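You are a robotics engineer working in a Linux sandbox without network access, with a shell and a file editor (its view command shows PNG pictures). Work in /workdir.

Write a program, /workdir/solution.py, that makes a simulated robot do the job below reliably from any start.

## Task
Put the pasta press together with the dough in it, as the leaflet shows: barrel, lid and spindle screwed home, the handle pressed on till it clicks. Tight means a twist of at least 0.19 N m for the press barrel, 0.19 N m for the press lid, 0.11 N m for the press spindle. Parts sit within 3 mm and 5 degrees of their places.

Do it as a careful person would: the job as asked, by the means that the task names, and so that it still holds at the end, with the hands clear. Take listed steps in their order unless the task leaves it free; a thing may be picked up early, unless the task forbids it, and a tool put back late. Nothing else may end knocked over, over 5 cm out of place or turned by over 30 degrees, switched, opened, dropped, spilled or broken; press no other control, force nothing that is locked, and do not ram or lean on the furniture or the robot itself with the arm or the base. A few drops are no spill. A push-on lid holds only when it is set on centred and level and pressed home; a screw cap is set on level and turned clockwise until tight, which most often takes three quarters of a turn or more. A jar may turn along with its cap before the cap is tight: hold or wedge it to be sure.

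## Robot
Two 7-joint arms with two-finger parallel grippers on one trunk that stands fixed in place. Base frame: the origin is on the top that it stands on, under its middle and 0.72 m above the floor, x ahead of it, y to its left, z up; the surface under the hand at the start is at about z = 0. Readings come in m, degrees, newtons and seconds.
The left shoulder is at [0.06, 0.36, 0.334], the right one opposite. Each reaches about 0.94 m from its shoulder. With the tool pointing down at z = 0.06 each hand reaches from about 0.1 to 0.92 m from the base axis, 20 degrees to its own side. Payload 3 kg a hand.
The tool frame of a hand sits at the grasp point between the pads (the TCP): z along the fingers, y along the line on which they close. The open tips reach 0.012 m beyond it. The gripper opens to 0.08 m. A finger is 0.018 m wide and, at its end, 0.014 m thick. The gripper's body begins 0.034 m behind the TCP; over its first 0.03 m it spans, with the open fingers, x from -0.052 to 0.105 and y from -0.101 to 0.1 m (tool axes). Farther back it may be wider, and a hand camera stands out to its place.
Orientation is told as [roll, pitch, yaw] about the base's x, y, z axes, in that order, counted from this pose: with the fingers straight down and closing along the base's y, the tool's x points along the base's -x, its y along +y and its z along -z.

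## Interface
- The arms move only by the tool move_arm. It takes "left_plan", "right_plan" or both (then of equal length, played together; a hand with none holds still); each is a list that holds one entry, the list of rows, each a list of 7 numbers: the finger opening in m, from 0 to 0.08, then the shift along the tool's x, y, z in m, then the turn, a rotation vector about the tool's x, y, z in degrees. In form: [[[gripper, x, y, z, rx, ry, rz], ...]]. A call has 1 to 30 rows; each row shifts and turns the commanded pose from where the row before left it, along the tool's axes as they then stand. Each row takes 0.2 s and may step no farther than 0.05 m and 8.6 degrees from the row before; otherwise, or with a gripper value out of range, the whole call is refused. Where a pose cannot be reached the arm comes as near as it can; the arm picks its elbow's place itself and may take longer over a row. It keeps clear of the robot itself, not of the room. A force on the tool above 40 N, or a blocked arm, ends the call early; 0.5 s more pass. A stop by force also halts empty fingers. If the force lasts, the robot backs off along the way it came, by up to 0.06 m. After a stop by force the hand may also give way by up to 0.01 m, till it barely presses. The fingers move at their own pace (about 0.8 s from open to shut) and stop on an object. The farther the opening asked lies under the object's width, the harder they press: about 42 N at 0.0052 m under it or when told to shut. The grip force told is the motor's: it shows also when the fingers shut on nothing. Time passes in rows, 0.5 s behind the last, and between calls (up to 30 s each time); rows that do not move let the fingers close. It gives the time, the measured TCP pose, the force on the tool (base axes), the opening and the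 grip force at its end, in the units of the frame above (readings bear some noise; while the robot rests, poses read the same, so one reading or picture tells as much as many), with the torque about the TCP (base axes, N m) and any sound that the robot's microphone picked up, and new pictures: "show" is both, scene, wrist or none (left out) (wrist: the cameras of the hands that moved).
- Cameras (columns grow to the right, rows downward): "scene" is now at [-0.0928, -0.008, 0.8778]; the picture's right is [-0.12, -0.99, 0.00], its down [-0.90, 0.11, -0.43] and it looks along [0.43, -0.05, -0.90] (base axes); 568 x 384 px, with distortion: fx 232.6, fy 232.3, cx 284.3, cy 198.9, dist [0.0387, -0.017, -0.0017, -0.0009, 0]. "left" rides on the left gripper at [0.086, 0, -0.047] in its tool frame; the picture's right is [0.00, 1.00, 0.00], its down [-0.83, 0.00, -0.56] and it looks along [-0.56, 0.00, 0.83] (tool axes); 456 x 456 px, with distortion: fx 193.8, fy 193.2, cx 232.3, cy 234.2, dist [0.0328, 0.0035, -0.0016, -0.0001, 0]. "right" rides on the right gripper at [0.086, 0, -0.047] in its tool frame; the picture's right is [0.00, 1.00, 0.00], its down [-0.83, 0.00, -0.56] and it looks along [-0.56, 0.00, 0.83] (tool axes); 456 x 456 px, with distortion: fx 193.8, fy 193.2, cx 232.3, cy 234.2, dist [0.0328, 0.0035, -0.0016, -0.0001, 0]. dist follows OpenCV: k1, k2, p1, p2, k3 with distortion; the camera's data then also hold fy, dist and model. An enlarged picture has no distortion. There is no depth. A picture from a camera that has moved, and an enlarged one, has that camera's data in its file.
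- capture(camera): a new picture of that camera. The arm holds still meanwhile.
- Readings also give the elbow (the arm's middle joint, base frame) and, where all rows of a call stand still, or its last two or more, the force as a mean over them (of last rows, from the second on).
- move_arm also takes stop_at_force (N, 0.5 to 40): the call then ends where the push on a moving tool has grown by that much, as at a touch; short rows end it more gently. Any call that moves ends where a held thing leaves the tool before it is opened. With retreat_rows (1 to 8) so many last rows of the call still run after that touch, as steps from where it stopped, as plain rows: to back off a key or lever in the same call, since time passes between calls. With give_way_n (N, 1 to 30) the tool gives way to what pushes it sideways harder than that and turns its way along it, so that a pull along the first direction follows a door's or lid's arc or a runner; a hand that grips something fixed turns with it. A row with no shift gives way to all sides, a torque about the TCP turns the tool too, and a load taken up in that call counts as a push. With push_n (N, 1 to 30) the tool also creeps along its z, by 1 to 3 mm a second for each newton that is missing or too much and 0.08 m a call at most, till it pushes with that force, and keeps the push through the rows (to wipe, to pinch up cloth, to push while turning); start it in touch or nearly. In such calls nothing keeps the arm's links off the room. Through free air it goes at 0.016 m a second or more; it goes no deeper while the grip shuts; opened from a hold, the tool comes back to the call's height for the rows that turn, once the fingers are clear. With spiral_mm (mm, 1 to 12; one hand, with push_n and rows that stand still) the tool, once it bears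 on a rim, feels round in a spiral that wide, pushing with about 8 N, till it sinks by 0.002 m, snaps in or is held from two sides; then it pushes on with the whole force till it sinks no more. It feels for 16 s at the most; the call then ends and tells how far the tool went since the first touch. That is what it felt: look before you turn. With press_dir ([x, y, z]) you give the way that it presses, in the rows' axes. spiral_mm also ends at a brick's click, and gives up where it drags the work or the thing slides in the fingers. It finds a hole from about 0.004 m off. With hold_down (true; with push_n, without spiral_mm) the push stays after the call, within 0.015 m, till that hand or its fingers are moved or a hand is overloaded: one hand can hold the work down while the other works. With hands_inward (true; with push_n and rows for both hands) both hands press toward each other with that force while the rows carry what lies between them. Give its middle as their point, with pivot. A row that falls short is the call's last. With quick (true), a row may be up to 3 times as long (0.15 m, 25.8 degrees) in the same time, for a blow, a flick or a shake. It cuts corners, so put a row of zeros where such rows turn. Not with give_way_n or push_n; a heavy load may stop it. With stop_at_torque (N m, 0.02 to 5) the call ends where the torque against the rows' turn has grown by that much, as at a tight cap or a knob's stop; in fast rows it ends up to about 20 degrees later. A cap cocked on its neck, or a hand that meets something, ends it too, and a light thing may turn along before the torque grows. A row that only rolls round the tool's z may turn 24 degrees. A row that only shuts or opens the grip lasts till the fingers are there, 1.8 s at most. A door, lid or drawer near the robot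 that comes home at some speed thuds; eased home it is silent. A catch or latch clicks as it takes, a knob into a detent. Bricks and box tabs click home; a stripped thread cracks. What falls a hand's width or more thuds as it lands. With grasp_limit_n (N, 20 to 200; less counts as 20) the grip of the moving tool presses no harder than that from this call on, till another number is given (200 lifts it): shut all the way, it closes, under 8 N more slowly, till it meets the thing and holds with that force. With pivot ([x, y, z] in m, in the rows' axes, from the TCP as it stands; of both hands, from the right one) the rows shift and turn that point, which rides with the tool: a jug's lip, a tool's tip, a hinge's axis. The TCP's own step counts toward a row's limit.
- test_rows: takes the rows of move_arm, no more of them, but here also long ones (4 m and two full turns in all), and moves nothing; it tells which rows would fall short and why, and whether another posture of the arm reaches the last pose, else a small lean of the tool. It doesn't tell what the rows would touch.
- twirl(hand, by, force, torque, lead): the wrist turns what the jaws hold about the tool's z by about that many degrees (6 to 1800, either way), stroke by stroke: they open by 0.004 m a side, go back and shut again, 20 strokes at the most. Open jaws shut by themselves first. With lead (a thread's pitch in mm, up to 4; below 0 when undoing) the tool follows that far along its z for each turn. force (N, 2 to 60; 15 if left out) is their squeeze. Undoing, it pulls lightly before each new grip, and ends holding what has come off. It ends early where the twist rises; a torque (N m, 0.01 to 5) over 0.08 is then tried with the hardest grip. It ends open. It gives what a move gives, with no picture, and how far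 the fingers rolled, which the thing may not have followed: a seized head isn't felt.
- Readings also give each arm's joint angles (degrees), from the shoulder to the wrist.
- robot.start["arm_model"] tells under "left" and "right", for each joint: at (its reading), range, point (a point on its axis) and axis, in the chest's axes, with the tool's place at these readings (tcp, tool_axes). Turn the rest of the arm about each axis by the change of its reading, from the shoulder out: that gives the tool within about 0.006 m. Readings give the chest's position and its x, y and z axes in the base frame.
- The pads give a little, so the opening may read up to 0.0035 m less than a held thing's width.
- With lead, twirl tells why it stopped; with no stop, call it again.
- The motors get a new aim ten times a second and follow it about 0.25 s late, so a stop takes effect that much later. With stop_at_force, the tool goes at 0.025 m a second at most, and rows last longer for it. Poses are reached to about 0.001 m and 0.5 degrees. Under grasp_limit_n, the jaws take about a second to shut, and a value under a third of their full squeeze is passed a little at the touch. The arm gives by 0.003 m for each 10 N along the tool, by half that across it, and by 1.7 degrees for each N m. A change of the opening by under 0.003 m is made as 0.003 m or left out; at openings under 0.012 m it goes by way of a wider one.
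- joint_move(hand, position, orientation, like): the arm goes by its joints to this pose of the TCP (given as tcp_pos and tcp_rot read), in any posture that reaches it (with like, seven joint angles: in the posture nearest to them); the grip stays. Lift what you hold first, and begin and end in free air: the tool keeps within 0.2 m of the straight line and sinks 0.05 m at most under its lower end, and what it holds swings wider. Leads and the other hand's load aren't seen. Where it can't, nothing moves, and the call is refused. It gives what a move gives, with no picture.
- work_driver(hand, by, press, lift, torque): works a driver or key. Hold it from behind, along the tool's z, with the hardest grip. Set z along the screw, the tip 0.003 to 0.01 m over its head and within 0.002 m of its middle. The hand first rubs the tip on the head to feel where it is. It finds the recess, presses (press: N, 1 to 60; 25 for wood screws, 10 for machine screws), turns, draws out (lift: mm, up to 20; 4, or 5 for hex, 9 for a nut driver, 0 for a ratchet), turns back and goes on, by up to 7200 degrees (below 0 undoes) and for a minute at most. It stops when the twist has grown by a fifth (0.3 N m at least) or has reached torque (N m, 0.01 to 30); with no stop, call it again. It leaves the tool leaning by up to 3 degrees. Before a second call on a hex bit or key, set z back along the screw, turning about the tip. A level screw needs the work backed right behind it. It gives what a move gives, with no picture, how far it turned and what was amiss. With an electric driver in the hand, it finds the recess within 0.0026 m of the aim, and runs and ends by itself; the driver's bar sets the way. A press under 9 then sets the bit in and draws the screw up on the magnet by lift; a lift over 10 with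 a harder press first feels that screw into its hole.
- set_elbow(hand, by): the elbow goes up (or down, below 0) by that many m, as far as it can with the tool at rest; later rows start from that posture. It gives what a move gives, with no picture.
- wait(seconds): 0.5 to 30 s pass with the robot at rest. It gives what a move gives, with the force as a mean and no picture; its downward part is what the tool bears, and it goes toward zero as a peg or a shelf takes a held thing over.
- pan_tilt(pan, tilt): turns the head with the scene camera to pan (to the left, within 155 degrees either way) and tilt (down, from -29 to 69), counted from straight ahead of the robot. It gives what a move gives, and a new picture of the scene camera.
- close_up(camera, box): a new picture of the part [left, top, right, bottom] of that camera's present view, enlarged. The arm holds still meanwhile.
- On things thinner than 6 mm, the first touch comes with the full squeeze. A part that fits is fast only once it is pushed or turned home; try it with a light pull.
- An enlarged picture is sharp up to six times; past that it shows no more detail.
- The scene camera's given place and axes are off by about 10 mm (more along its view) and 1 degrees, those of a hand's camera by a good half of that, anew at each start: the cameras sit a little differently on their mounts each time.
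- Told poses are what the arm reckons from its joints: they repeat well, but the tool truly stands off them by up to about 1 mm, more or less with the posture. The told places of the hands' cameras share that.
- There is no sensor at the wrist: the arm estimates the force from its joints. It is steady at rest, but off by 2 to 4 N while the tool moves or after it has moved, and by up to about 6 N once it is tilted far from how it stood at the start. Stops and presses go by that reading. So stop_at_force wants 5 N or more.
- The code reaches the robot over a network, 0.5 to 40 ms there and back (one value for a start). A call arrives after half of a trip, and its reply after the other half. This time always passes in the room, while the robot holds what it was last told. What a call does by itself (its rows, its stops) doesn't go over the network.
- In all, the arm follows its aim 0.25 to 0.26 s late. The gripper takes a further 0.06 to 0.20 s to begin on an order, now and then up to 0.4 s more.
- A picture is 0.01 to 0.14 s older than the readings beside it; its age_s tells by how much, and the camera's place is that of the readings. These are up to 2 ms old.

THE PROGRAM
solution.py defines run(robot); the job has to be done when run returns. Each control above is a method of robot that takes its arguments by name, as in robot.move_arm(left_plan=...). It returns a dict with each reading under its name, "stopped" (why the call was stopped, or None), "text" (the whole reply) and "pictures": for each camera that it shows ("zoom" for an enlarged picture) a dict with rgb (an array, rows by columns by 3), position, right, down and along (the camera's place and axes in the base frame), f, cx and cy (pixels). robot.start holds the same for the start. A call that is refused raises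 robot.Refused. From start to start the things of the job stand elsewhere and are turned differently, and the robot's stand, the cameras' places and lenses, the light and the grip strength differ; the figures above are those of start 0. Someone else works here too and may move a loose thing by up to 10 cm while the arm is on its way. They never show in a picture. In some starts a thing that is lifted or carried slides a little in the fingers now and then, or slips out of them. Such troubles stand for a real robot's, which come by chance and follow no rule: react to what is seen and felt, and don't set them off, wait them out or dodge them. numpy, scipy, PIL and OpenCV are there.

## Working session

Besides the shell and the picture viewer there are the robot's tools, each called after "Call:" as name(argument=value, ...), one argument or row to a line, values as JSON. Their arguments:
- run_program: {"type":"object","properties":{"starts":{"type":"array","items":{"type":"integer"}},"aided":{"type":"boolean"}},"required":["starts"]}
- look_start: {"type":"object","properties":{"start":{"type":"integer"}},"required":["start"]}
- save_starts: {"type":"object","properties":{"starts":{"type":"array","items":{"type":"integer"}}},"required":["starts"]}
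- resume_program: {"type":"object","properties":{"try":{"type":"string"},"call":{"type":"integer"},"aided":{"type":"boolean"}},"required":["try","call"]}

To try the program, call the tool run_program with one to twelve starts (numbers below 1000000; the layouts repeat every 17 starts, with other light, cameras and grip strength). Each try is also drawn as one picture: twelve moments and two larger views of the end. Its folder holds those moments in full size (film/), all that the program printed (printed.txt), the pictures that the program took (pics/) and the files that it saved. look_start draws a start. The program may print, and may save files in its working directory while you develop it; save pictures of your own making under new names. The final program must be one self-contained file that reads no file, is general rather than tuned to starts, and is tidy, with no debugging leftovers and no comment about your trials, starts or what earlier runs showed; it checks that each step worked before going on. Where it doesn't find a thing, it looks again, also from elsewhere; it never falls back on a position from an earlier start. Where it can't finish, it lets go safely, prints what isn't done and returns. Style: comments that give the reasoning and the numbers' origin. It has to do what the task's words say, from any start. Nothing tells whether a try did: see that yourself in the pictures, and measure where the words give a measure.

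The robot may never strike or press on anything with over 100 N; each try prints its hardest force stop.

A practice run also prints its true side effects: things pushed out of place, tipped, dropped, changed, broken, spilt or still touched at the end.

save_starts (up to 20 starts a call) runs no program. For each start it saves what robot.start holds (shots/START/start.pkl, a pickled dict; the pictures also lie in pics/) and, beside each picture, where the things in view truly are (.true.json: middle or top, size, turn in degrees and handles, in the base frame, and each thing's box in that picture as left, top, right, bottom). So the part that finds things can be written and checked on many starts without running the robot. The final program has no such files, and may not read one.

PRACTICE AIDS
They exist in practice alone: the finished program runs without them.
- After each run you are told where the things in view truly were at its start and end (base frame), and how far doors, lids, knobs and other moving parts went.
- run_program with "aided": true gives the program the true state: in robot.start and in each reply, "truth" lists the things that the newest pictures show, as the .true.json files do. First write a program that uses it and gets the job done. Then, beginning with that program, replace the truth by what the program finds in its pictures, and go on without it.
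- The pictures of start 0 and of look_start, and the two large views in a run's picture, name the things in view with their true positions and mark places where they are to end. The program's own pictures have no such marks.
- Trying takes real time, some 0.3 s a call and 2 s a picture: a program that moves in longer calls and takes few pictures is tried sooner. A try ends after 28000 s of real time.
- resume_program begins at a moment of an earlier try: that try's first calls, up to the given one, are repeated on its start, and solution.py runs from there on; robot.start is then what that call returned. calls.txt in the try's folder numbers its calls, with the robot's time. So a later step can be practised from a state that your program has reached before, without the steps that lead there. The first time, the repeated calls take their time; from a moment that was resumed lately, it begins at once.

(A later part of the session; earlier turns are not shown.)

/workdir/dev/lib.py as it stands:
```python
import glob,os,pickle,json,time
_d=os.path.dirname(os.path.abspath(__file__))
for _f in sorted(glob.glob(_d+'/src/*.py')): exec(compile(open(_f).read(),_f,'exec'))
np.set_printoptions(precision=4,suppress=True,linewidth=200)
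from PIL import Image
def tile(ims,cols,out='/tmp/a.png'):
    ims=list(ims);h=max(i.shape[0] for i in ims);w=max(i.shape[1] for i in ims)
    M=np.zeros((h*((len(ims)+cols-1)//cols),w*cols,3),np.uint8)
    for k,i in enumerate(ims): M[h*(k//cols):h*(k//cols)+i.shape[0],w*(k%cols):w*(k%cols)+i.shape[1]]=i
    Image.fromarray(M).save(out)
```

```bash
cd /workdir; cut -c1-200 runs/023_*/printed.txt | grep -v ">> right joints allow a turn about the tool's z of: .[^|]*$" > /tmp/p; head -12 /tmp/p; echo ...; awk '/press lid/{f=1} f' /tmp/p | tail -n +6
```

```text
go left 0 -0.1 [-28. -53.  -1. 153.  -1.  80. -29.]
go right 0 -0.46 [ -23.   15.   36.  151.  -23.   13. -191.]
gripped        t20.0 p[ 0.4844 -0.2123  0.0183] rot[0.0, 6.0, -134.9] F[-0.2  1.4  1.8] T[0.   0.09 0.14] w0.0249 g41.3 q7 -176.5 stop None
lifted         t21.7 p[ 0.484  -0.213   0.1482] rot[0.0, 6.0, -134.9] F[-0.8  0.   0.6] T[ 0.1   0.05 -0.07] w0.0249 g40.4 q7 -208.0 stop None
go right 5 -0.61 [ -41.   39.   48.  130.   20.   86. -146.]
       {'name': 'press spindle', 'centre': [0.359, -0.18, 0.112], 'yaw': -12.0, 'tilt': 0, 'foot_top_z': [0.065, 0.16]}
down           t30.6 p[ 0.3639 -0.1822  0.0921] rot[-0.5, -77.7, 150.4] F[ 2.3 -1.2 -0.4] T[0.4  0.03 0.22] w0.0249 g40.9 q7 -146.6 stop stopped in row 15 (right hand): the force on the tool changed b
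       {'name': 'press spindle', 'centre': [0.36, -0.18, 0.061], 'yaw': -13.0, 'tilt': 1, 'foot_top_z': [0.014, 0.109]}
       {'name': 'press spindle', 'centre': [0.36, -0.18, 0.052], 'yaw': -13.0, 'tilt': 0, 'foot_top_z': [0.005, 0.099]}
go left 0 -0.01 [-28. -53.  -1. 153.  -1.  80. -29.]
go right 7 -0.17 [  64.   27.    1.  121.   -0.   32. -155.]
gripped        t45.8 p[0.3071 0.162  0.0162] rot[-0.1, -0.2, -139.8] F[-0.6  0.5  1.7] T[ 0.09  0.01 -0.1 ] w0.0367 g40.8 q7 -155.5 stop None
...
twirled        t340.7 p[ 0.3891 -0.0368  0.2003] rot[0.0, 1.0, 130.4] F[ 1.9 -1.2  0.1] T[ 0.1   0.13 -0.15] w0.0703 g0.1 q7 -148.0 stop the twist at the wrist rose to the torque asked for
   >> fingers rolled: 1042.0 | strokes: 8 | stopped: the twist at the wrist rose to the torque asked for
       {'name': 'press lid', 'centre': [0.389, -0.037, 0.2], 'yaw': 119.0, 'tilt': 0, 'foot_top_z': [0.183, 0.217]}
go left 0 -0.2 [-33. -53.   2. 153.   2.  80. -32.]
go right 1 -0.55 [-38. -45.  80. 160.  62.  52. -29.]
gripped        t367.3 p[ 0.3602 -0.1798  0.0831] rot[0.2, 0.1, 16.8] F[ 0.2  0.  -0.3] T[0.16 0.   0.09] w0.025 g41.0 q7 -34.0 stop None
lifted         t368.6 p[ 0.3593 -0.1802  0.1833] rot[-0.1, 0.1, 17.2] F[ 0.5 -0.4 -2.8] T[ 0.17  0.05 -0.02] w0.025 g41.3 q7 -25.1 stop None
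go right 2 -0.16 [ 38. -14.   6. 136.   2.  59. -17.]
       {'name': 'press spindle', 'centre': [0.388, -0.038, 0.295], 'yaw': 30.0, 'tilt': 0, 'foot_top_z': [0.248, 0.342]}
above          t379.0 p[ 0.3882 -0.0362  0.3071] rot[0.0, 0.1, 59.8] F[-0.1  1.3 -1.6] T[ 0.08 -0.02  0.04] w0.025 g40.9 q7 -16.7 stop None
touch          t381.3 p[ 0.3892 -0.0365  0.291 ] rot[0.0, 0.1, 60.3] F[-0.8  1.2 -0.1] T[-0.01  0.05  0.17] w0.025 g41.4 q7 -17.2 stop None
     goal [ 0.389 -0.037  0.295]
       {'name': 'press spindle', 'centre': [0.389, -0.037, 0.26], 'yaw': 30.0, 'tilt': 0, 'foot_top_z': [0.213, 0.307]}
twirled        t409.7 p[ 0.3887 -0.0367  0.2865] rot[-0.6, 0.3, 60.0] F[0.  1.1 0.9] T[-0.02  0.16  0.05] w0.0394 g0.0 q7 -17.3 stop None
   >> fingers rolled: 360.0 | strokes: 4
       {'name': 'press spindle', 'centre': [0.389, -0.037, 0.254], 'yaw': 30.0, 'tilt': 0, 'foot_top_z': [0.207, 0.301]}
twirled        t474.3 p[ 0.3888 -0.0366  0.276 ] rot[-0.6, -0.5, -60.9] F[-1.1  1.   0.5] T[0.03 0.06 0.08] w0.0404 g0.0 q7 100.3 stop None
   >> fingers rolled: 1020.0 | strokes: 7
       {'name': 'press spindle', 'centre': [0.389, -0.037, 0.243], 'yaw': 85.0, 'tilt': 0, 'foot_top_z': [0.196, 0.29]}
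twirled        t509.0 p[ 0.3885 -0.0363  0.2733] rot[0.3, 0.3, 132.2] F[-0.2  0.8 -1. ] T[-0.01  0.06  0.02] w0.0393 g0.1 q7 -89.4 stop the twist at the wrist rose to the torque asked for
   >> fingers rolled: 223.0 | strokes: 4 | stopped: the twist at the wrist rose to the torque asked for
       {'name': 'press spindle', 'centre': [0.389, -0.037, 0.241], 'yaw': -125.0, 'tilt': 0, 'foot_top_z': [0.194, 0.288]}
twirled        t521.9 p[ 0.3885 -0.036   0.2729] rot[0.1, 0.4, 112.2] F[-1.1  0.8  0.5] T[-0.04 -0.11 -0.04] w0.0394 g0.1 q7 -69.7 stop the twist at the wrist rose to the torque asked for
   >> fingers rolled: 15.0 | strokes: 2 | stopped: the twist at the wrist rose to the torque asked for
       {'name': 'press spindle', 'centre': [0.389, -0.037, 0.241], 'yaw': -141.0, 'tilt': 0, 'foot_top_z': [0.194, 0.288]}
twirled        t535.4 p[ 0.3889 -0.0357  0.274 ] rot[0.0, 0.5, 91.7] F[-0.8  0.5 -1.2] T[ 0.01  0.03 -0.1 ] w0.0394 g0.0 q7 -49.5 stop the twist at the wrist rose to the torque asked for
   >> fingers rolled: 18.0 | strokes: 2 | stopped: the twist at the wrist rose to the torque asked for
       {'name': 'press spindle', 'centre': [0.389, -0.037, 0.241], 'yaw': -141.0, 'tilt': 0, 'foot_top_z': [0.194, 0.288]}
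       {'name': 'press spindle', 'centre': [0.389, -0.037, 0.241], 'yaw': -141.0, 'tilt': 0, 'foot_top_z': [0.194, 0.288]}
go right 0 -0.09 [-33. -53.   2. 153.   2.  80. -32.]
go left 1 -0.45 [ 33.  21.  38. 141. -30.  26.  73.]
moved
go left 1 -0.13 [ 70.  20.   2. 135.  -1.  25.  49.]
gripped        t562.0 p[ 0.219  -0.1285  0.0146] rot[0.2, -0.1, -24.0] F[-0.2 -2.6  0.4] T[ 0.26 -0.04 -0.13] w0.0216 g41.2 q7 50.1 stop None
lifted         t564.9 p[ 0.219  -0.1275  0.2941] rot[0.3, 0.0, -24.0] F[ 0.6 -1.8 -3.6] T[ 0.11  0.15 -0.09] w0.0216 g40.9 q7 47.9 stop None
go left 2 -0.11 [ 34.  -6.  16. 125.   2.  61.  88.]
       {'name': 'press handle', 'centre': [0.389, -0.037, 0.326], 'yaw': -141.0, 'tilt': 0, 'foot_top_z': [0.317, 0.336]}
above          t574.7 p[ 0.3885 -0.0372  0.3053] rot[-0.1, -0.4, 39.1] F[ 0.7 -0.8 -1.2] T[-0.01  0.03 -0.06] w0.0216 g41.3 q7 89.2 stop None
push 6         t578.9 p[ 0.3892 -0.0371  0.2917] rot[-0.1, -0.3, 39.2] F[ 0.6 -0.4  1.8] T[-0.01  0.08  0.1 ] w0.0216 g41.2 q7 89.3 stop stopped in row 18 (left hand): the force on the tool changed by
   >> left joints allow a turn about the tool's z of: [290.0, -30.0] | stopped in row 18 (left hand): the force on the tool changed by as much as was asked; the commanded pose now lies on the row's li
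       {'name': 'press handle', 'centre': [0.389, -0.037, 0.286], 'yaw': -141.0, 'tilt': 0, 'foot_top_z': [0.277, 0.296]}
push 10        t581.0 p[ 0.3893 -0.0373  0.2915] rot[0.0, -0.1, 39.2] F[ 0.1 -0.8  1.9] T[0.03 0.01 0.07] w0.0216 g41.2 q7 89.1 stop stopped in row 7 (left hand): the force on the tool changed by as m
   >> left joints allow a turn about the tool's z of: [290.0, -30.0] | stopped in row 7 (left hand): the force on the tool changed by as much as was asked; the commanded pose now lies on the row's lin
       {'name': 'press handle', 'centre': [0.389, -0.037, 0.286], 'yaw': -141.0, 'tilt': 0, 'foot_top_z': [0.277, 0.296]}
push 15        t583.5 p[ 0.3896 -0.0374  0.2915] rot[-0.1, -0.1, 39.2] F[1. 0. 2.] T[0.01 0.11 0.11] w0.0216 g41.3 q7 89.1 stop stopped in row 10 (left hand): the force on the tool changed by as much 
   >> left joints allow a turn about the tool's z of: [290.0, -30.0] | stopped in row 10 (left hand): the force on the tool changed by as much as was asked; the commanded pose now lies on the row's li
       {'name': 'press handle', 'centre': [0.389, -0.037, 0.286], 'yaw': -141.0, 'tilt': 0, 'foot_top_z': [0.277, 0.296]}
push 20        t586.4 p[ 0.3897 -0.0369  0.2906] rot[-0.3, -0.2, 39.2] F[-1.3  1.7  1.8] T[-0.15 -0.03  0.06] w0.0216 g41.0 q7 89.1 stop stopped in row 12 (left hand): the force on the tool changed by
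   >> left joints allow a turn about the tool's z of: [290.0, -30.0] | heard: snap | stopped in row 12 (left hand): the force on the tool changed by as much as was asked; the commanded pose now lies o
       {'name': 'press handle', 'centre': [0.389, -0.037, 0.286], 'yaw': -141.0, 'tilt': 0, 'foot_top_z': [0.276, 0.295]}
push 25        t589.5 p[ 0.3897 -0.0369  0.2906] rot[-0.5, -0.2, 39.2] F[-0.4  1.3  0.8] T[-0.22 -0.05  0.03] w0.0216 g41.3 q7 89.1 stop stopped in row 12 (left hand): the force on the tool changed by
   >> left joints allow a turn about the tool's z of: [290.0, -30.0] | stopped in row 12 (left hand): the force on the tool changed by as much as was asked; the commanded pose now lies on the row's li
       {'name': 'press handle', 'centre': [0.389, -0.037, 0.286], 'yaw': -141.0, 'tilt': 0, 'foot_top_z': [0.276, 0.295]}
push 30        t593.0 p[ 0.3897 -0.0369  0.2905] rot[-0.5, -0.2, 39.1] F[-0.6  1.5 -0.1] T[-0.25 -0.06  0.01] w0.0216 g40.9 q7 89.1 stop stopped in row 15 (left hand): the force on the tool changed by
   >> left joints allow a turn about the tool's z of: [290.0, -30.0] | stopped in row 15 (left hand): the force on the tool changed by as much as was asked; the commanded pose now lies on the row's li
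       {'name': 'press handle', 'centre': [0.389, -0.037, 0.286], 'yaw': -141.0, 'tilt': 0, 'foot_top_z': [0.276, 0.295]}
pull           t594.4 p[ 0.3896 -0.0368  0.2905] rot[-0.5, -0.2, 39.1] F[ 0.3  0.8 -0.5] T[-0.26 -0.05  0.  ] w0.0216 g40.5 q7 89.1 stop stopped in row 4 (left hand): the force on the tool changed by 
   >> left joints allow a turn about the tool's z of: [290.0, -30.0] | stopped in row 4 (left hand): the force on the tool changed by as much as was asked; the commanded pose now lies on the row's lin
       {'name': 'press handle', 'centre': [0.389, -0.037, 0.286], 'yaw': -141.0, 'tilt': 0, 'foot_top_z': [0.276, 0.295]}
       {'name': 'press spindle', 'centre': [0.389, -0.037, 0.241], 'yaw': -141.0, 'tilt': 0, 'foot_top_z': [0.194, 0.288]}
       {'name': 'press handle', 'centre': [0.389, -0.037, 0.286], 'yaw': -141.0, 'tilt': 0, 'foot_top_z': [0.276, 0.295]}
```

```bash
cd /workdir/dev; cat > t7.py <<'E'
from ba import *
F=[e for e in L if e['name'].startswith('finger')]
tile([F[i]['zoom']['rgb'] for i in (0,1,5,9,10,14)],3)
for e in F: print(e['name'],e['side'],e['r'][e['side']+'_gripper_width'],e['zoom']['f'],e['zoom']['cx'],e['zoom']['cy'])
E
./py t7.py
```

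```text
finger left 0.0499 809.0 534.9 -213.2
finger left 0.0499 809.6 -105.1 -213.2
fingers left 0.0499 364.4 222.9 53.1
finger left 0.02 802.7 391.0 -210.3
finger left 0.02 803.8 42.4 -210.9
fingers left 0.02 502.8 219.7 -43.8
finger left 0.08 812.5 680.6 -217.5
finger left 0.08 812.0 -250.1 -212.8
fingers left 0.08 286.5 224.1 141.7
finger right 0.0499 824.5 557.1 -209.3
finger right 0.0499 823.3 -82.1 -208.8
fingers right 0.0499 370.2 232.1 46.5
finger right 0.02 817.8 410.7 -206.5
finger right 0.02 817.3 64.4 -202.2
fingers right 0.02 514.1 235.1 -39.9
finger right 0.0798 826.3 704.8 -212.4
finger right 0.0798 825.7 -226.3 -208.6
fingers right 0.0798 291.1 230.4 136.6
```

View /tmp/a.png

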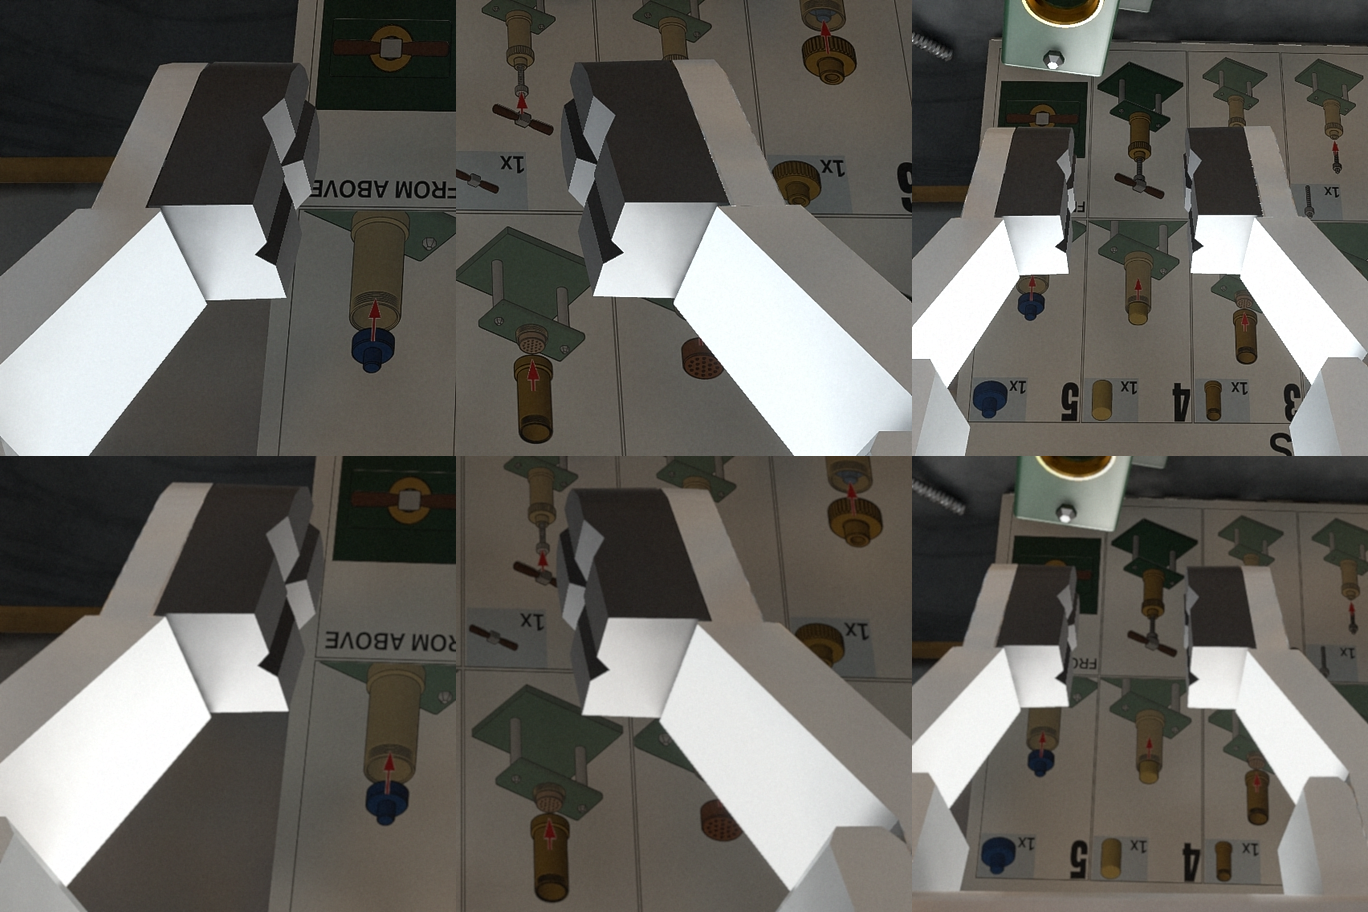

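```bash
cd /workdir; ls; ls dev dev/src runs shots; wc -l dev/src/*.py dev/*.py
```

```text
dev
pics
runs
shots
solution.py
start0
dev:
ba.py
cal0.pkl
collect1.py
e1.py
e2.py
e3.py
e4.py
lib.py
mont.py
mounts0.pkl
phys.py
py
src
t1.py
t2.py
t3.py
t4.py
t5.py
t6.py
t7.py
truth0.py
xp.py
zt.py

dev/src:
10_geometry.py
20_kinematics.py
30_planner.py
40_camera.py
50_shapes.py
55_fitting.py
60_arm.py

runs:
002_start0
003_start0
004_start0
005_start0
006_start0
007_start0
008_start0
009_start0
010_start0
011_start0
012_start0
013_start0
014_start0
015_start0
016_start0
017_start0
018_start0
019_start0
020_start0
021_start17
022_start17
023_start17

shots:
0
1
10
11
12
13
14
15
16
2
3
4
5
6
7
8
9
   83 dev/src/10_geometry.py
   72 dev/src/20_kinematics.py
  202 dev/src/30_planner.py
   83 dev/src/40_camera.py
  114 dev/src/50_shapes.py
   96 dev/src/55_fitting.py
   95 dev/src/60_arm.py
   80 dev/ba.py
   64 dev/collect1.py
   14 dev/e1.py
   11 dev/e2.py
   23 dev/e3.py
   59 dev/e4.py
   10 dev/lib.py
   11 dev/mont.py
   90 dev/phys.py
    3 dev/t1.py
   20 dev/t2.py
    2 dev/t3.py
   11 dev/t4.py
    4 dev/t5.py
    7 dev/t6.py
    4 dev/t7.py
    1 dev/truth0.py
   33 dev/xp.py
    4 dev/zt.py
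 1196 total
```

```bash
cd /workdir/dev; cat src/10_geometry.py src/20_kinematics.py src/30_planner.py
```

```text
import itertools

import cv2
import numpy as np
from scipy import ndimage
from scipy.spatial import cKDTree
from scipy.spatial.transform import Rotation

# ---------------------------------------------------------------- geometry
# Lengths are in m, angles in degrees; a pose is a 4 x 4 matrix.

MM = 0.001
X, Y, Z = np.eye(3)
TOOL_DOWN = np.diag([-1.0, 1.0, -1.0])  # the tool's axes at roll, pitch, yaw = 0


def unit(v):
    return v / np.maximum(np.linalg.norm(v, axis=-1, keepdims=True), 1e-12)


def turn(axis, degrees):
    """Rotation matrix about an axis; an array of angles gives an array of matrices."""
    angle = np.radians(np.asarray(degrees, float))[..., None, None]
    k = np.cross(np.eye(3), axis)
    return np.eye(3) + np.sin(angle) * k + (1 - np.cos(angle)) * (k @ k)


def pose(position=(0, 0, 0), rotation=np.eye(3)):
    position, rotation = np.asarray(position, float), np.asarray(rotation, float)
    out = np.zeros(np.broadcast_shapes(position.shape[:-1], rotation.shape[:-2]) + (4, 4))
    out[..., :3, :3], out[..., :3, 3], out[..., 3, 3] = rotation, position, 1
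    return out


def inverse(frame):
    return np.linalg.inv(frame)


def apply(frame, points):
    return np.asarray(points) @ np.swapaxes(frame[..., :3, :3], -1, -2) + (
        frame[:3, 3] if frame.ndim == 2 else frame[..., None, :3, 3])


def shifted(frame, by):
    """The pose moved by a vector in base axes."""
    return pose(by) @ frame


def nudge(six):
    """Small motion from a shift (m) and a rotation vector (radians)."""
    return pose(six[:3], Rotation.from_rotvec(six[3:6]).as_matrix())


def angle_between(a, b):
    return np.degrees(np.arccos(np.clip(unit(a) @ unit(b), -1, 1)))


def gap(a, b):
    """Distance and angle between two poses."""
    spin = Rotation.from_matrix(a[:3, :3].T @ b[:3, :3]).magnitude()
    return np.linalg.norm(a[:3, 3] - b[:3, 3]), np.degrees(spin)


def aligning(a, b):
    """The smallest rotation that takes direction a to direction b."""
    axis = np.cross(a, b)
    if np.linalg.norm(axis) < 1e-9:
        axis = np.cross(a, X if abs(a[0]) < 0.9 else Y)
    return turn(unit(axis), angle_between(a, b))


def between(a, b, count):
    """Poses along the straight way from a to b, both included."""
    share = np.linspace(0, 1, count)[:, None]
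    spin = Rotation.from_matrix(a[:3, :3].T @ b[:3, :3]).as_rotvec()
    return pose(a[:3, 3] + share * (b[:3, 3] - a[:3, 3]),
                a[:3, :3] @ Rotation.from_rotvec(share * spin).as_matrix())


def grid(*axes):
    return np.stack(np.meshgrid(*axes, indexing="ij"), -1).reshape(-1, len(axes))


# -------------------------------------------------------------- kinematics
# The chain is robot.start["arm_model"] wound back to a straight, upright arm
# (joint 6 reads 180 there), in m from the shoulder. The left arm's roll joints
# count the other way round.

SHOULDER = {"left": np.array([0.06, 0.36, 0.334]), "right": np.array([0.06, -0.36, 0.334])}
SENSE = {"left": np.array([-1, 1, -1, 1, -1, 1, -1]), "right": np.ones(7)}
STRAIGHT = np.array([0, 0, 0, 0, 0, 180, 0])
JOINT_LOW = np.array([-164, -99, -164, 6, -164, -33, -209])
JOINT_HIGH = np.array([164, 99, 164, 174, 164, 179, 119])
ELBOW, WRIST, TCP = np.array([[0.0825, 0, 0.316], [0, 0, 0.7], [0.088, 0, 0.493]])
JOINT_AXES = (Z, Y, Z, Y, Z, Y, -Z)
JOINT_POINTS = (np.zeros(3),) * 3 + (ELBOW, WRIST, WRIST, TCP)


def link_frames(side, joints):
    """Frames of the base and the seven links for rows of joint readings: (8, n, 4, 4)."""
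    angles = (np.atleast_2d(joints) - STRAIGHT) * SENSE[side]
    frames = [pose(np.tile(SHOULDER[side], (len(angles), 1)))]
    for axis, point, angle in zip(JOINT_AXES, JOINT_POINTS, angles.T):
        rotation = turn(axis, angle)
        frames.append(frames[-1] @ pose(point - rotation @ point, rotation))
    return np.array(frames)


def tool_poses(side, joints):
    return link_frames(side, joints)[7] @ pose(TCP, TOOL_DOWN)


def postures(side, tools, roll):
    """Inverse kinematics in closed form. The seventh joint's reading (roll, one for each
    tool pose) settles the arm's spare freedom; two wrist and two shoulder branches remain.
    Gives (n, 4, 7) readings, NaN where a branch does not exist or passes a joint's range."""
    def times(matrices, vectors):
        return np.einsum("...ij,...j->...i", matrices, vectors)

    def bearing(v):
        return np.degrees(np.arctan2(v[..., 0], v[..., 2]))

    def arccos(c):
        return np.degrees(np.arccos(np.where(np.abs(c) <= 1, c, np.nan)))

    def heading(v):
        return np.degrees(np.arctan2(v[..., 1], v[..., 0]))

    q7 = roll * SENSE[side][6]
    link6 = tools[:, :3, :3] @ TOOL_DOWN @ turn(Z, q7)
    wrist = tools[:, :3, 3] - SHOULDER[side] + link6 @ (WRIST - TCP)
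    forearm = WRIST - ELBOW
    a, b = np.linalg.norm(ELBOW), np.linalg.norm(forearm)
    q4 = bearing(ELBOW) - bearing(forearm) + arccos(((wrist ** 2).sum(1) - a * a - b * b) / (2 * a * b))
    in_link4 = turn(Y, -q4) @ ELBOW + forearm
    in_link6 = times(np.swapaxes(link6, 1, 2), wrist)
    spread = arccos(in_link4[:, 2] / np.hypot(in_link6[:, 0], in_link6[:, 2]))
    branches = []
    for q6 in (spread - bearing(in_link6), -spread - bearing(in_link6)):
        q5 = heading(in_link4) - heading(times(turn(Y, q6), in_link6))
        link3 = link6 @ turn(Y, -q6) @ turn(Z, -q5) @ turn(Y, -q4)
        q1, q2 = heading(link3[:, :, 2]), arccos(link3[:, 2, 2] * (1 - 1e-12))
        q3 = 180 - heading(link3[:, 2, :])
        branches += [[q1, q2, q3, q4, q5, q6, q7], [q1 + 180, -q2, q3 + 180, q4, q5, q6, q7]]
    joints = np.transpose(branches, (2, 0, 1)) * SENSE[side] + STRAIGHT
    joints = (joints - JOINT_LOW) % 360 + JOINT_LOW
    joints[~(joints <= JOINT_HIGH).all(-1)] = np.nan
    return joints


def joint_room(joints):
    """Degrees left to the nearest end of a joint's range."""
    return np.minimum(joints - JOINT_LOW, JOINT_HIGH - joints).min(-1)


# ----------------------------------------------------- the robot's own shape
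# Rows of balls (x, y, z, radius). The robot keeps its links off itself but not off
# the room, so every move is first checked against this model.

def rod(start, end, radius):
    count = int(np.linalg.norm(np.subtract(end, start)) / (0.8 * radius)) + 2
    return np.c_[np.linspace(start, end, count), np.full(count, radius)]


def rods(*each):
    return np.vstack([rod(*r) for r in each])


# The arm's base and links 1 to 7, on the straight arm, from the shoulder.
LINK_BALLS = (
    rods(((-0.09, 0, -0.28), (0, 0, -0.28), 0.08), ((0, 0, -0.25), (0, 0, -0.21), 0.066)),
    rods(((0, 0, -0.16), (0, -0.07, -0.01), 0.062)),
    rods(((0, 0, 0), (0, 0.07, 0), 0.06), ((0, 0.05, 0.05), (0, 0, 0.16), 0.062)),
    rods(((0, 0, 0.2), (0.0825, 0.055, 0.316), 0.06)),
    rods(((0.0825, -0.055, 0.316), (0, 0, 0.42), 0.06)),
    rods(((0, 0, 0.45), (0, 0.01, 0.49), 0.06), ((0, 0.06, 0.55), (0, 0.09, 0.66), 0.038),
         ((0, 0.08, 0.7), (0, 0.04, 0.7), 0.054)),
    rods(((0, 0, 0.7), (0.088, 0, 0.7), 0.052), ((0.088, 0, 0.74), (0.088, 0, 0.67), 0.048)),
    rods(((0.088, 0, 0.64), (0.088, 0, 0.625), 0.046)),
)
LINK_OF_BALL = np.concatenate([[i] * len(b) for i, b in enumerate(LINK_BALLS)])
LINK_RADII = np.vstack(LINK_BALLS)[:, 3]
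# The head's post with its foot and bracket, in the base frame.
TRUNK_BALLS = rods(((0, 0, 0.005), (0, 0, 0.04), 0.052), ((-0.12, 0, 0.095), (0.04, 0, 0.095), 0.034),
                   ((0, 0, 0.12), (0, 0, 0.8), 0.028), ((-0.08, 0, 0.86), (-0.04, 0, 0.86), 0.11))
# The hand in tool axes: the bar of its body, the box on its back, the camera on its stalk.
PALM_BALLS = rods(((0.008, -0.09, -0.046), (0.008, 0.09, -0.046), 0.0125),
                  ((-0.008, -0.09, -0.046), (-0.008, 0.09, -0.046), 0.0125),
                  ((0, -0.083, -0.066), (0, 0.083, -0.066), 0.023),
                  ((0, -0.08, -0.102), (0, 0.08, -0.102), 0.029),
                  ((-0.035, -0.006, -0.055), (-0.035, 0.006, -0.065), 0.022),
                  ((0.04, 0, -0.085), (0.07, 0, -0.07), 0.014), ((0.084, 0, -0.064), (0.088, 0, -0.068), 0.024))
# One finger, y counted from its pad: 18 mm wide, 14 mm thick at the tip, bent outward behind it.
FINGER_BALLS = np.array([[x, 0.007, z, 0.007] for x in (-0.003, 0.003) for z in (0.005, -0.004)]
                        + [[0, 0.015, -0.016, 0.01], [0, 0.018, -0.028, 0.011]])
TIP = 0.012  # the fingers reach this far beyond the TCP
WIDE = 0.08  # the greatest opening


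def other(side):
    return "left" if side == "right" else "right"


def hand_balls(opening):
    finger = FINGER_BALLS + [0, opening / 2, 0, 0]
    return np.vstack([PALM_BALLS, finger, finger * [1, -1, 1, 1]])


def link_centres(side, joints):
    frames = link_frames(side, joints)
    mirror = [1, SENSE[side][0], 1]  # the left arm is the right one's mirror image
    return np.concatenate([apply(f, b[:, :3] * mirror) for f, b in zip(frames, LINK_BALLS)], 1)


def robot_balls(side, joints):
    """One whole arm with its open hand, in the base frame."""
    hand = hand_balls(WIDE)
    return np.vstack([np.c_[link_centres(side, joints)[0], LINK_RADII],
                      np.c_[apply(tool_poses(side, joints)[0], hand[:, :3]), hand[:, 3]]])


def ball_gaps(centres, radii, others, other_radii):
    """Least gap between two sets of balls, for each of n placings of the first (or of both)."""
    square = ((centres ** 2).sum(-1)[..., None] + (others ** 2).sum(-1)[..., None, :]
              - 2 * centres @ np.swapaxes(others, -1, -2))
    return (np.sqrt(np.maximum(square, 0)) - radii[:, None] - other_radii).min((-1, -2))


# ------------------------------------------------------------------ planning

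AMPLE = 0.04  # more room than this counts no more
ARM_MARGIN = 0.012  # the links' balls are rough, and the arm picks its own elbow in a straight move
SELF_MARGIN = 0.008


class Space:
    """The room that one arm has, among clouds of obstacle points and beside the other arm."""

    def __init__(self, side, points, other_joints=None, load=None):
        self.side = side
        self.tree = cKDTree(np.vstack([points, [[0, 0, -1]]]))
        self.load = np.zeros((0, 4)) if load is None else load
        bases = [LINK_BALLS[0] + [*SHOULDER[s], 0] for s in SHOULDER]
        self.fixed = np.vstack([TRUNK_BALLS, *bases])
        self.neighbour = bases[0][:1] * [0, 0, 9, 0] if other_joints is None else (
            robot_balls(other(side), other_joints) + [0, 0, 0, 2 * SELF_MARGIN])

    def among_things(self, centres, radii):
        found = self.tree.query(centres, distance_upper_bound=radii.max() + AMPLE)[0]
        return np.minimum(found - radii, AMPLE).min(-1)

    def hand_room(self, tools, opening, table=True):
        """Room round the hand and its load. With table False, the fingers and the load may
        come down to the table top."""
        balls = np.vstack([hand_balls(opening), self.load])
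        centres, radii = apply(tools, balls[:, :3]), balls[:, 3]
        above = (centres[..., 2] - radii)[:, :None if table else len(PALM_BALLS)].min(-1)
        robot = np.vstack([self.fixed, self.neighbour])
        return np.min([self.among_things(centres, radii), above,
                       ball_gaps(centres, radii, robot[:, :3], robot[:, 3]) - SELF_MARGIN / 2], 0)

    def arm_room(self, joints):
        """Room round the links, and between the arm's outer and inner parts."""
        centres = link_centres(self.side, joints)
        moving, inner, outer = LINK_OF_BALL >= 3, np.isin(LINK_OF_BALL, (1, 2)), LINK_OF_BALL >= 5
        robot = np.vstack([self.fixed, self.neighbour])
        hand = np.vstack([hand_balls(WIDE)[::2], self.load[::3]])
        ends = np.concatenate([centres[:, outer], apply(tool_poses(self.side, joints), hand[:, :3])], 1)
        links, radii = centres[:, moving], LINK_RADII[moving]
        forearm = np.flatnonzero(LINK_OF_BALL == 5)[:-3]
        return np.min([
            self.among_things(links, radii) - ARM_MARGIN,
            (links[..., 2] - radii).min(-1) - ARM_MARGIN,
            ball_gaps(links, radii, robot[:, :3], robot[:, 3]) - SELF_MARGIN,
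            ball_gaps(ends, np.r_[LINK_RADII[outer], hand[:, 3]], centres[:, inner], LINK_RADII[inner]) - SELF_MARGIN,
            ball_gaps(ends[:, outer.sum():], hand[:, 3], centres[:, forearm], LINK_RADII[forearm])], 0)

    def room(self, joints, opening):
        return np.minimum(self.hand_room(tool_poses(self.side, joints), opening), self.arm_room(joints))

    def rate(self, strokes, opening, near, spin=(0, 0), least=2 * MM):
        """For each stroke (n, m, 4, 4: tool poses passed in one straight move) the best posture
        at its first pose, and a merit of up to 0, or -inf where there is none. The last joint
        has to be free to turn the tool by spin (degrees back and forth) besides."""
        count, length = strokes.shape[:2]
        merit, best = np.full(count, -np.inf), np.zeros((count, 7))
        hand = self.hand_room(strokes.reshape(-1, 4, 4), opening, False).reshape(count, length).min(1)
        rolls = np.arange(JOINT_LOW[6] + 6, JOINT_HIGH[6] - 5, 3.0)
        ends = rolls[:, None] + SENSE[self.side][6] * np.array(spin)
        rolls = rolls[((ends > JOINT_LOW[6]) & (ends < JOINT_HIGH[6])).all(1)]
        for i in np.flatnonzero(hand > least):
            joints = postures(self.side, np.tile(strokes[i], (len(rolls), 1, 1)), np.repeat(rolls, length))
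            joints = joints.reshape(len(rolls), length, 4, 7).swapaxes(1, 2).reshape(-1, length, 7)
            slack = joint_room(joints).min(1)
            swing = np.ptp(joints, axis=1).max(1)
            good = (slack > 2) & (swing < 50)
            joints, slack, swing = joints[good], slack[good], swing[good]
            if not len(joints):
                continue
            # Away from the joints' ends, with a bent elbow and an untwisted arm, near the given posture.
            first = joints[:, 0]
            cost = (shortfall(slack, 20) + shortfall(joints[..., 3].min(1) - 27, 35) + swing / 200
                    + (np.abs(first[:, 2]) + np.abs(first[:, 4])) / 600 + np.abs(first - near).sum(1) / 2000)
            few = np.argsort(cost)
            few = np.r_[few[:4], few[4::3]][:14]
            arm = self.arm_room(joints[few].reshape(-1, 7)).reshape(-1, length).min(1)
            cost = np.where(arm > 0, cost[few] + shortfall(arm, 0.025), np.inf)
            merit[i], best[i] = -cost.min() - 2 * shortfall(hand[i], 0.025), first[few[np.argmin(cost)]]
        return merit, best

    def passable(self, a, b, opening, need):
        """Is the straight way in joint angles clear? Near an end that has less room than is
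        needed, that end's room has to do."""
        span = np.abs(b - a).max()
        share = np.linspace(0, 1, int(span / 2) + 3)
        room = self.room(a + share[:, None] * (b - a), opening)
        allowed = np.minimum(room[0] + share * span * MM / 2, room[-1] + (1 - share) * span * MM / 2)
        return bool((room >= np.minimum(need, allowed - 2 * MM)).all())

    def path(self, start, goal, opening):
        """Postures that lead from start to goal, or None. Two trees grow toward each other
        through random postures, then the corners are cut."""
        rng = np.random.default_rng(0)
        for need, tries in ((0.02, 150), (0.008, 500)):
            if self.passable(start, goal, opening, need):
                return [goal]
            trees = [[[start]], [[goal]]]
            for n in range(tries):
                grow, meet = trees[n % 2], trees[1 - n % 2]
                # Most ways round lie a little above the straight one; a few need a wide detour.
                toward = start + rng.random() * (goal - start) + rng.normal(0, 10 + n / 4, 7)
                toward[1] -= 15 * rng.random()
                toward = np.clip(toward, JOINT_LOW + 5, JOINT_HIGH - 5)
                stem = min(grow, key=lambda way: np.abs(way[-1] - toward).sum())
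                node = stem[-1] + (toward - stem[-1]) * min(1, 50 / np.abs(toward - stem[-1]).max())
                if self.room(node, opening)[0] < need or not self.passable(stem[-1], node, opening, need):
                    continue
                grow.append(stem + [node])
                rest = min(meet, key=lambda way: np.abs(way[-1] - node).sum())
                if self.passable(node, rest[-1], opening, need):
                    way = grow[-1] + rest[::-1]
                    return self.shortened(way[::-1] if n % 2 else way, opening, need)
        return None

    def shortened(self, way, opening, need):
        out, i = [], 0
        while i < len(way) - 1:
            i = next((j for j in range(len(way) - 1, i + 1, -1) if self.passable(way[i], way[j], opening, need)), i + 1)
            out.append(way[i])
        return out


def shortfall(value, enough):
    """0 where there is enough, rising to 1 where there is none."""
    return np.clip(1 - value / enough, 0, 2) ** 2
```

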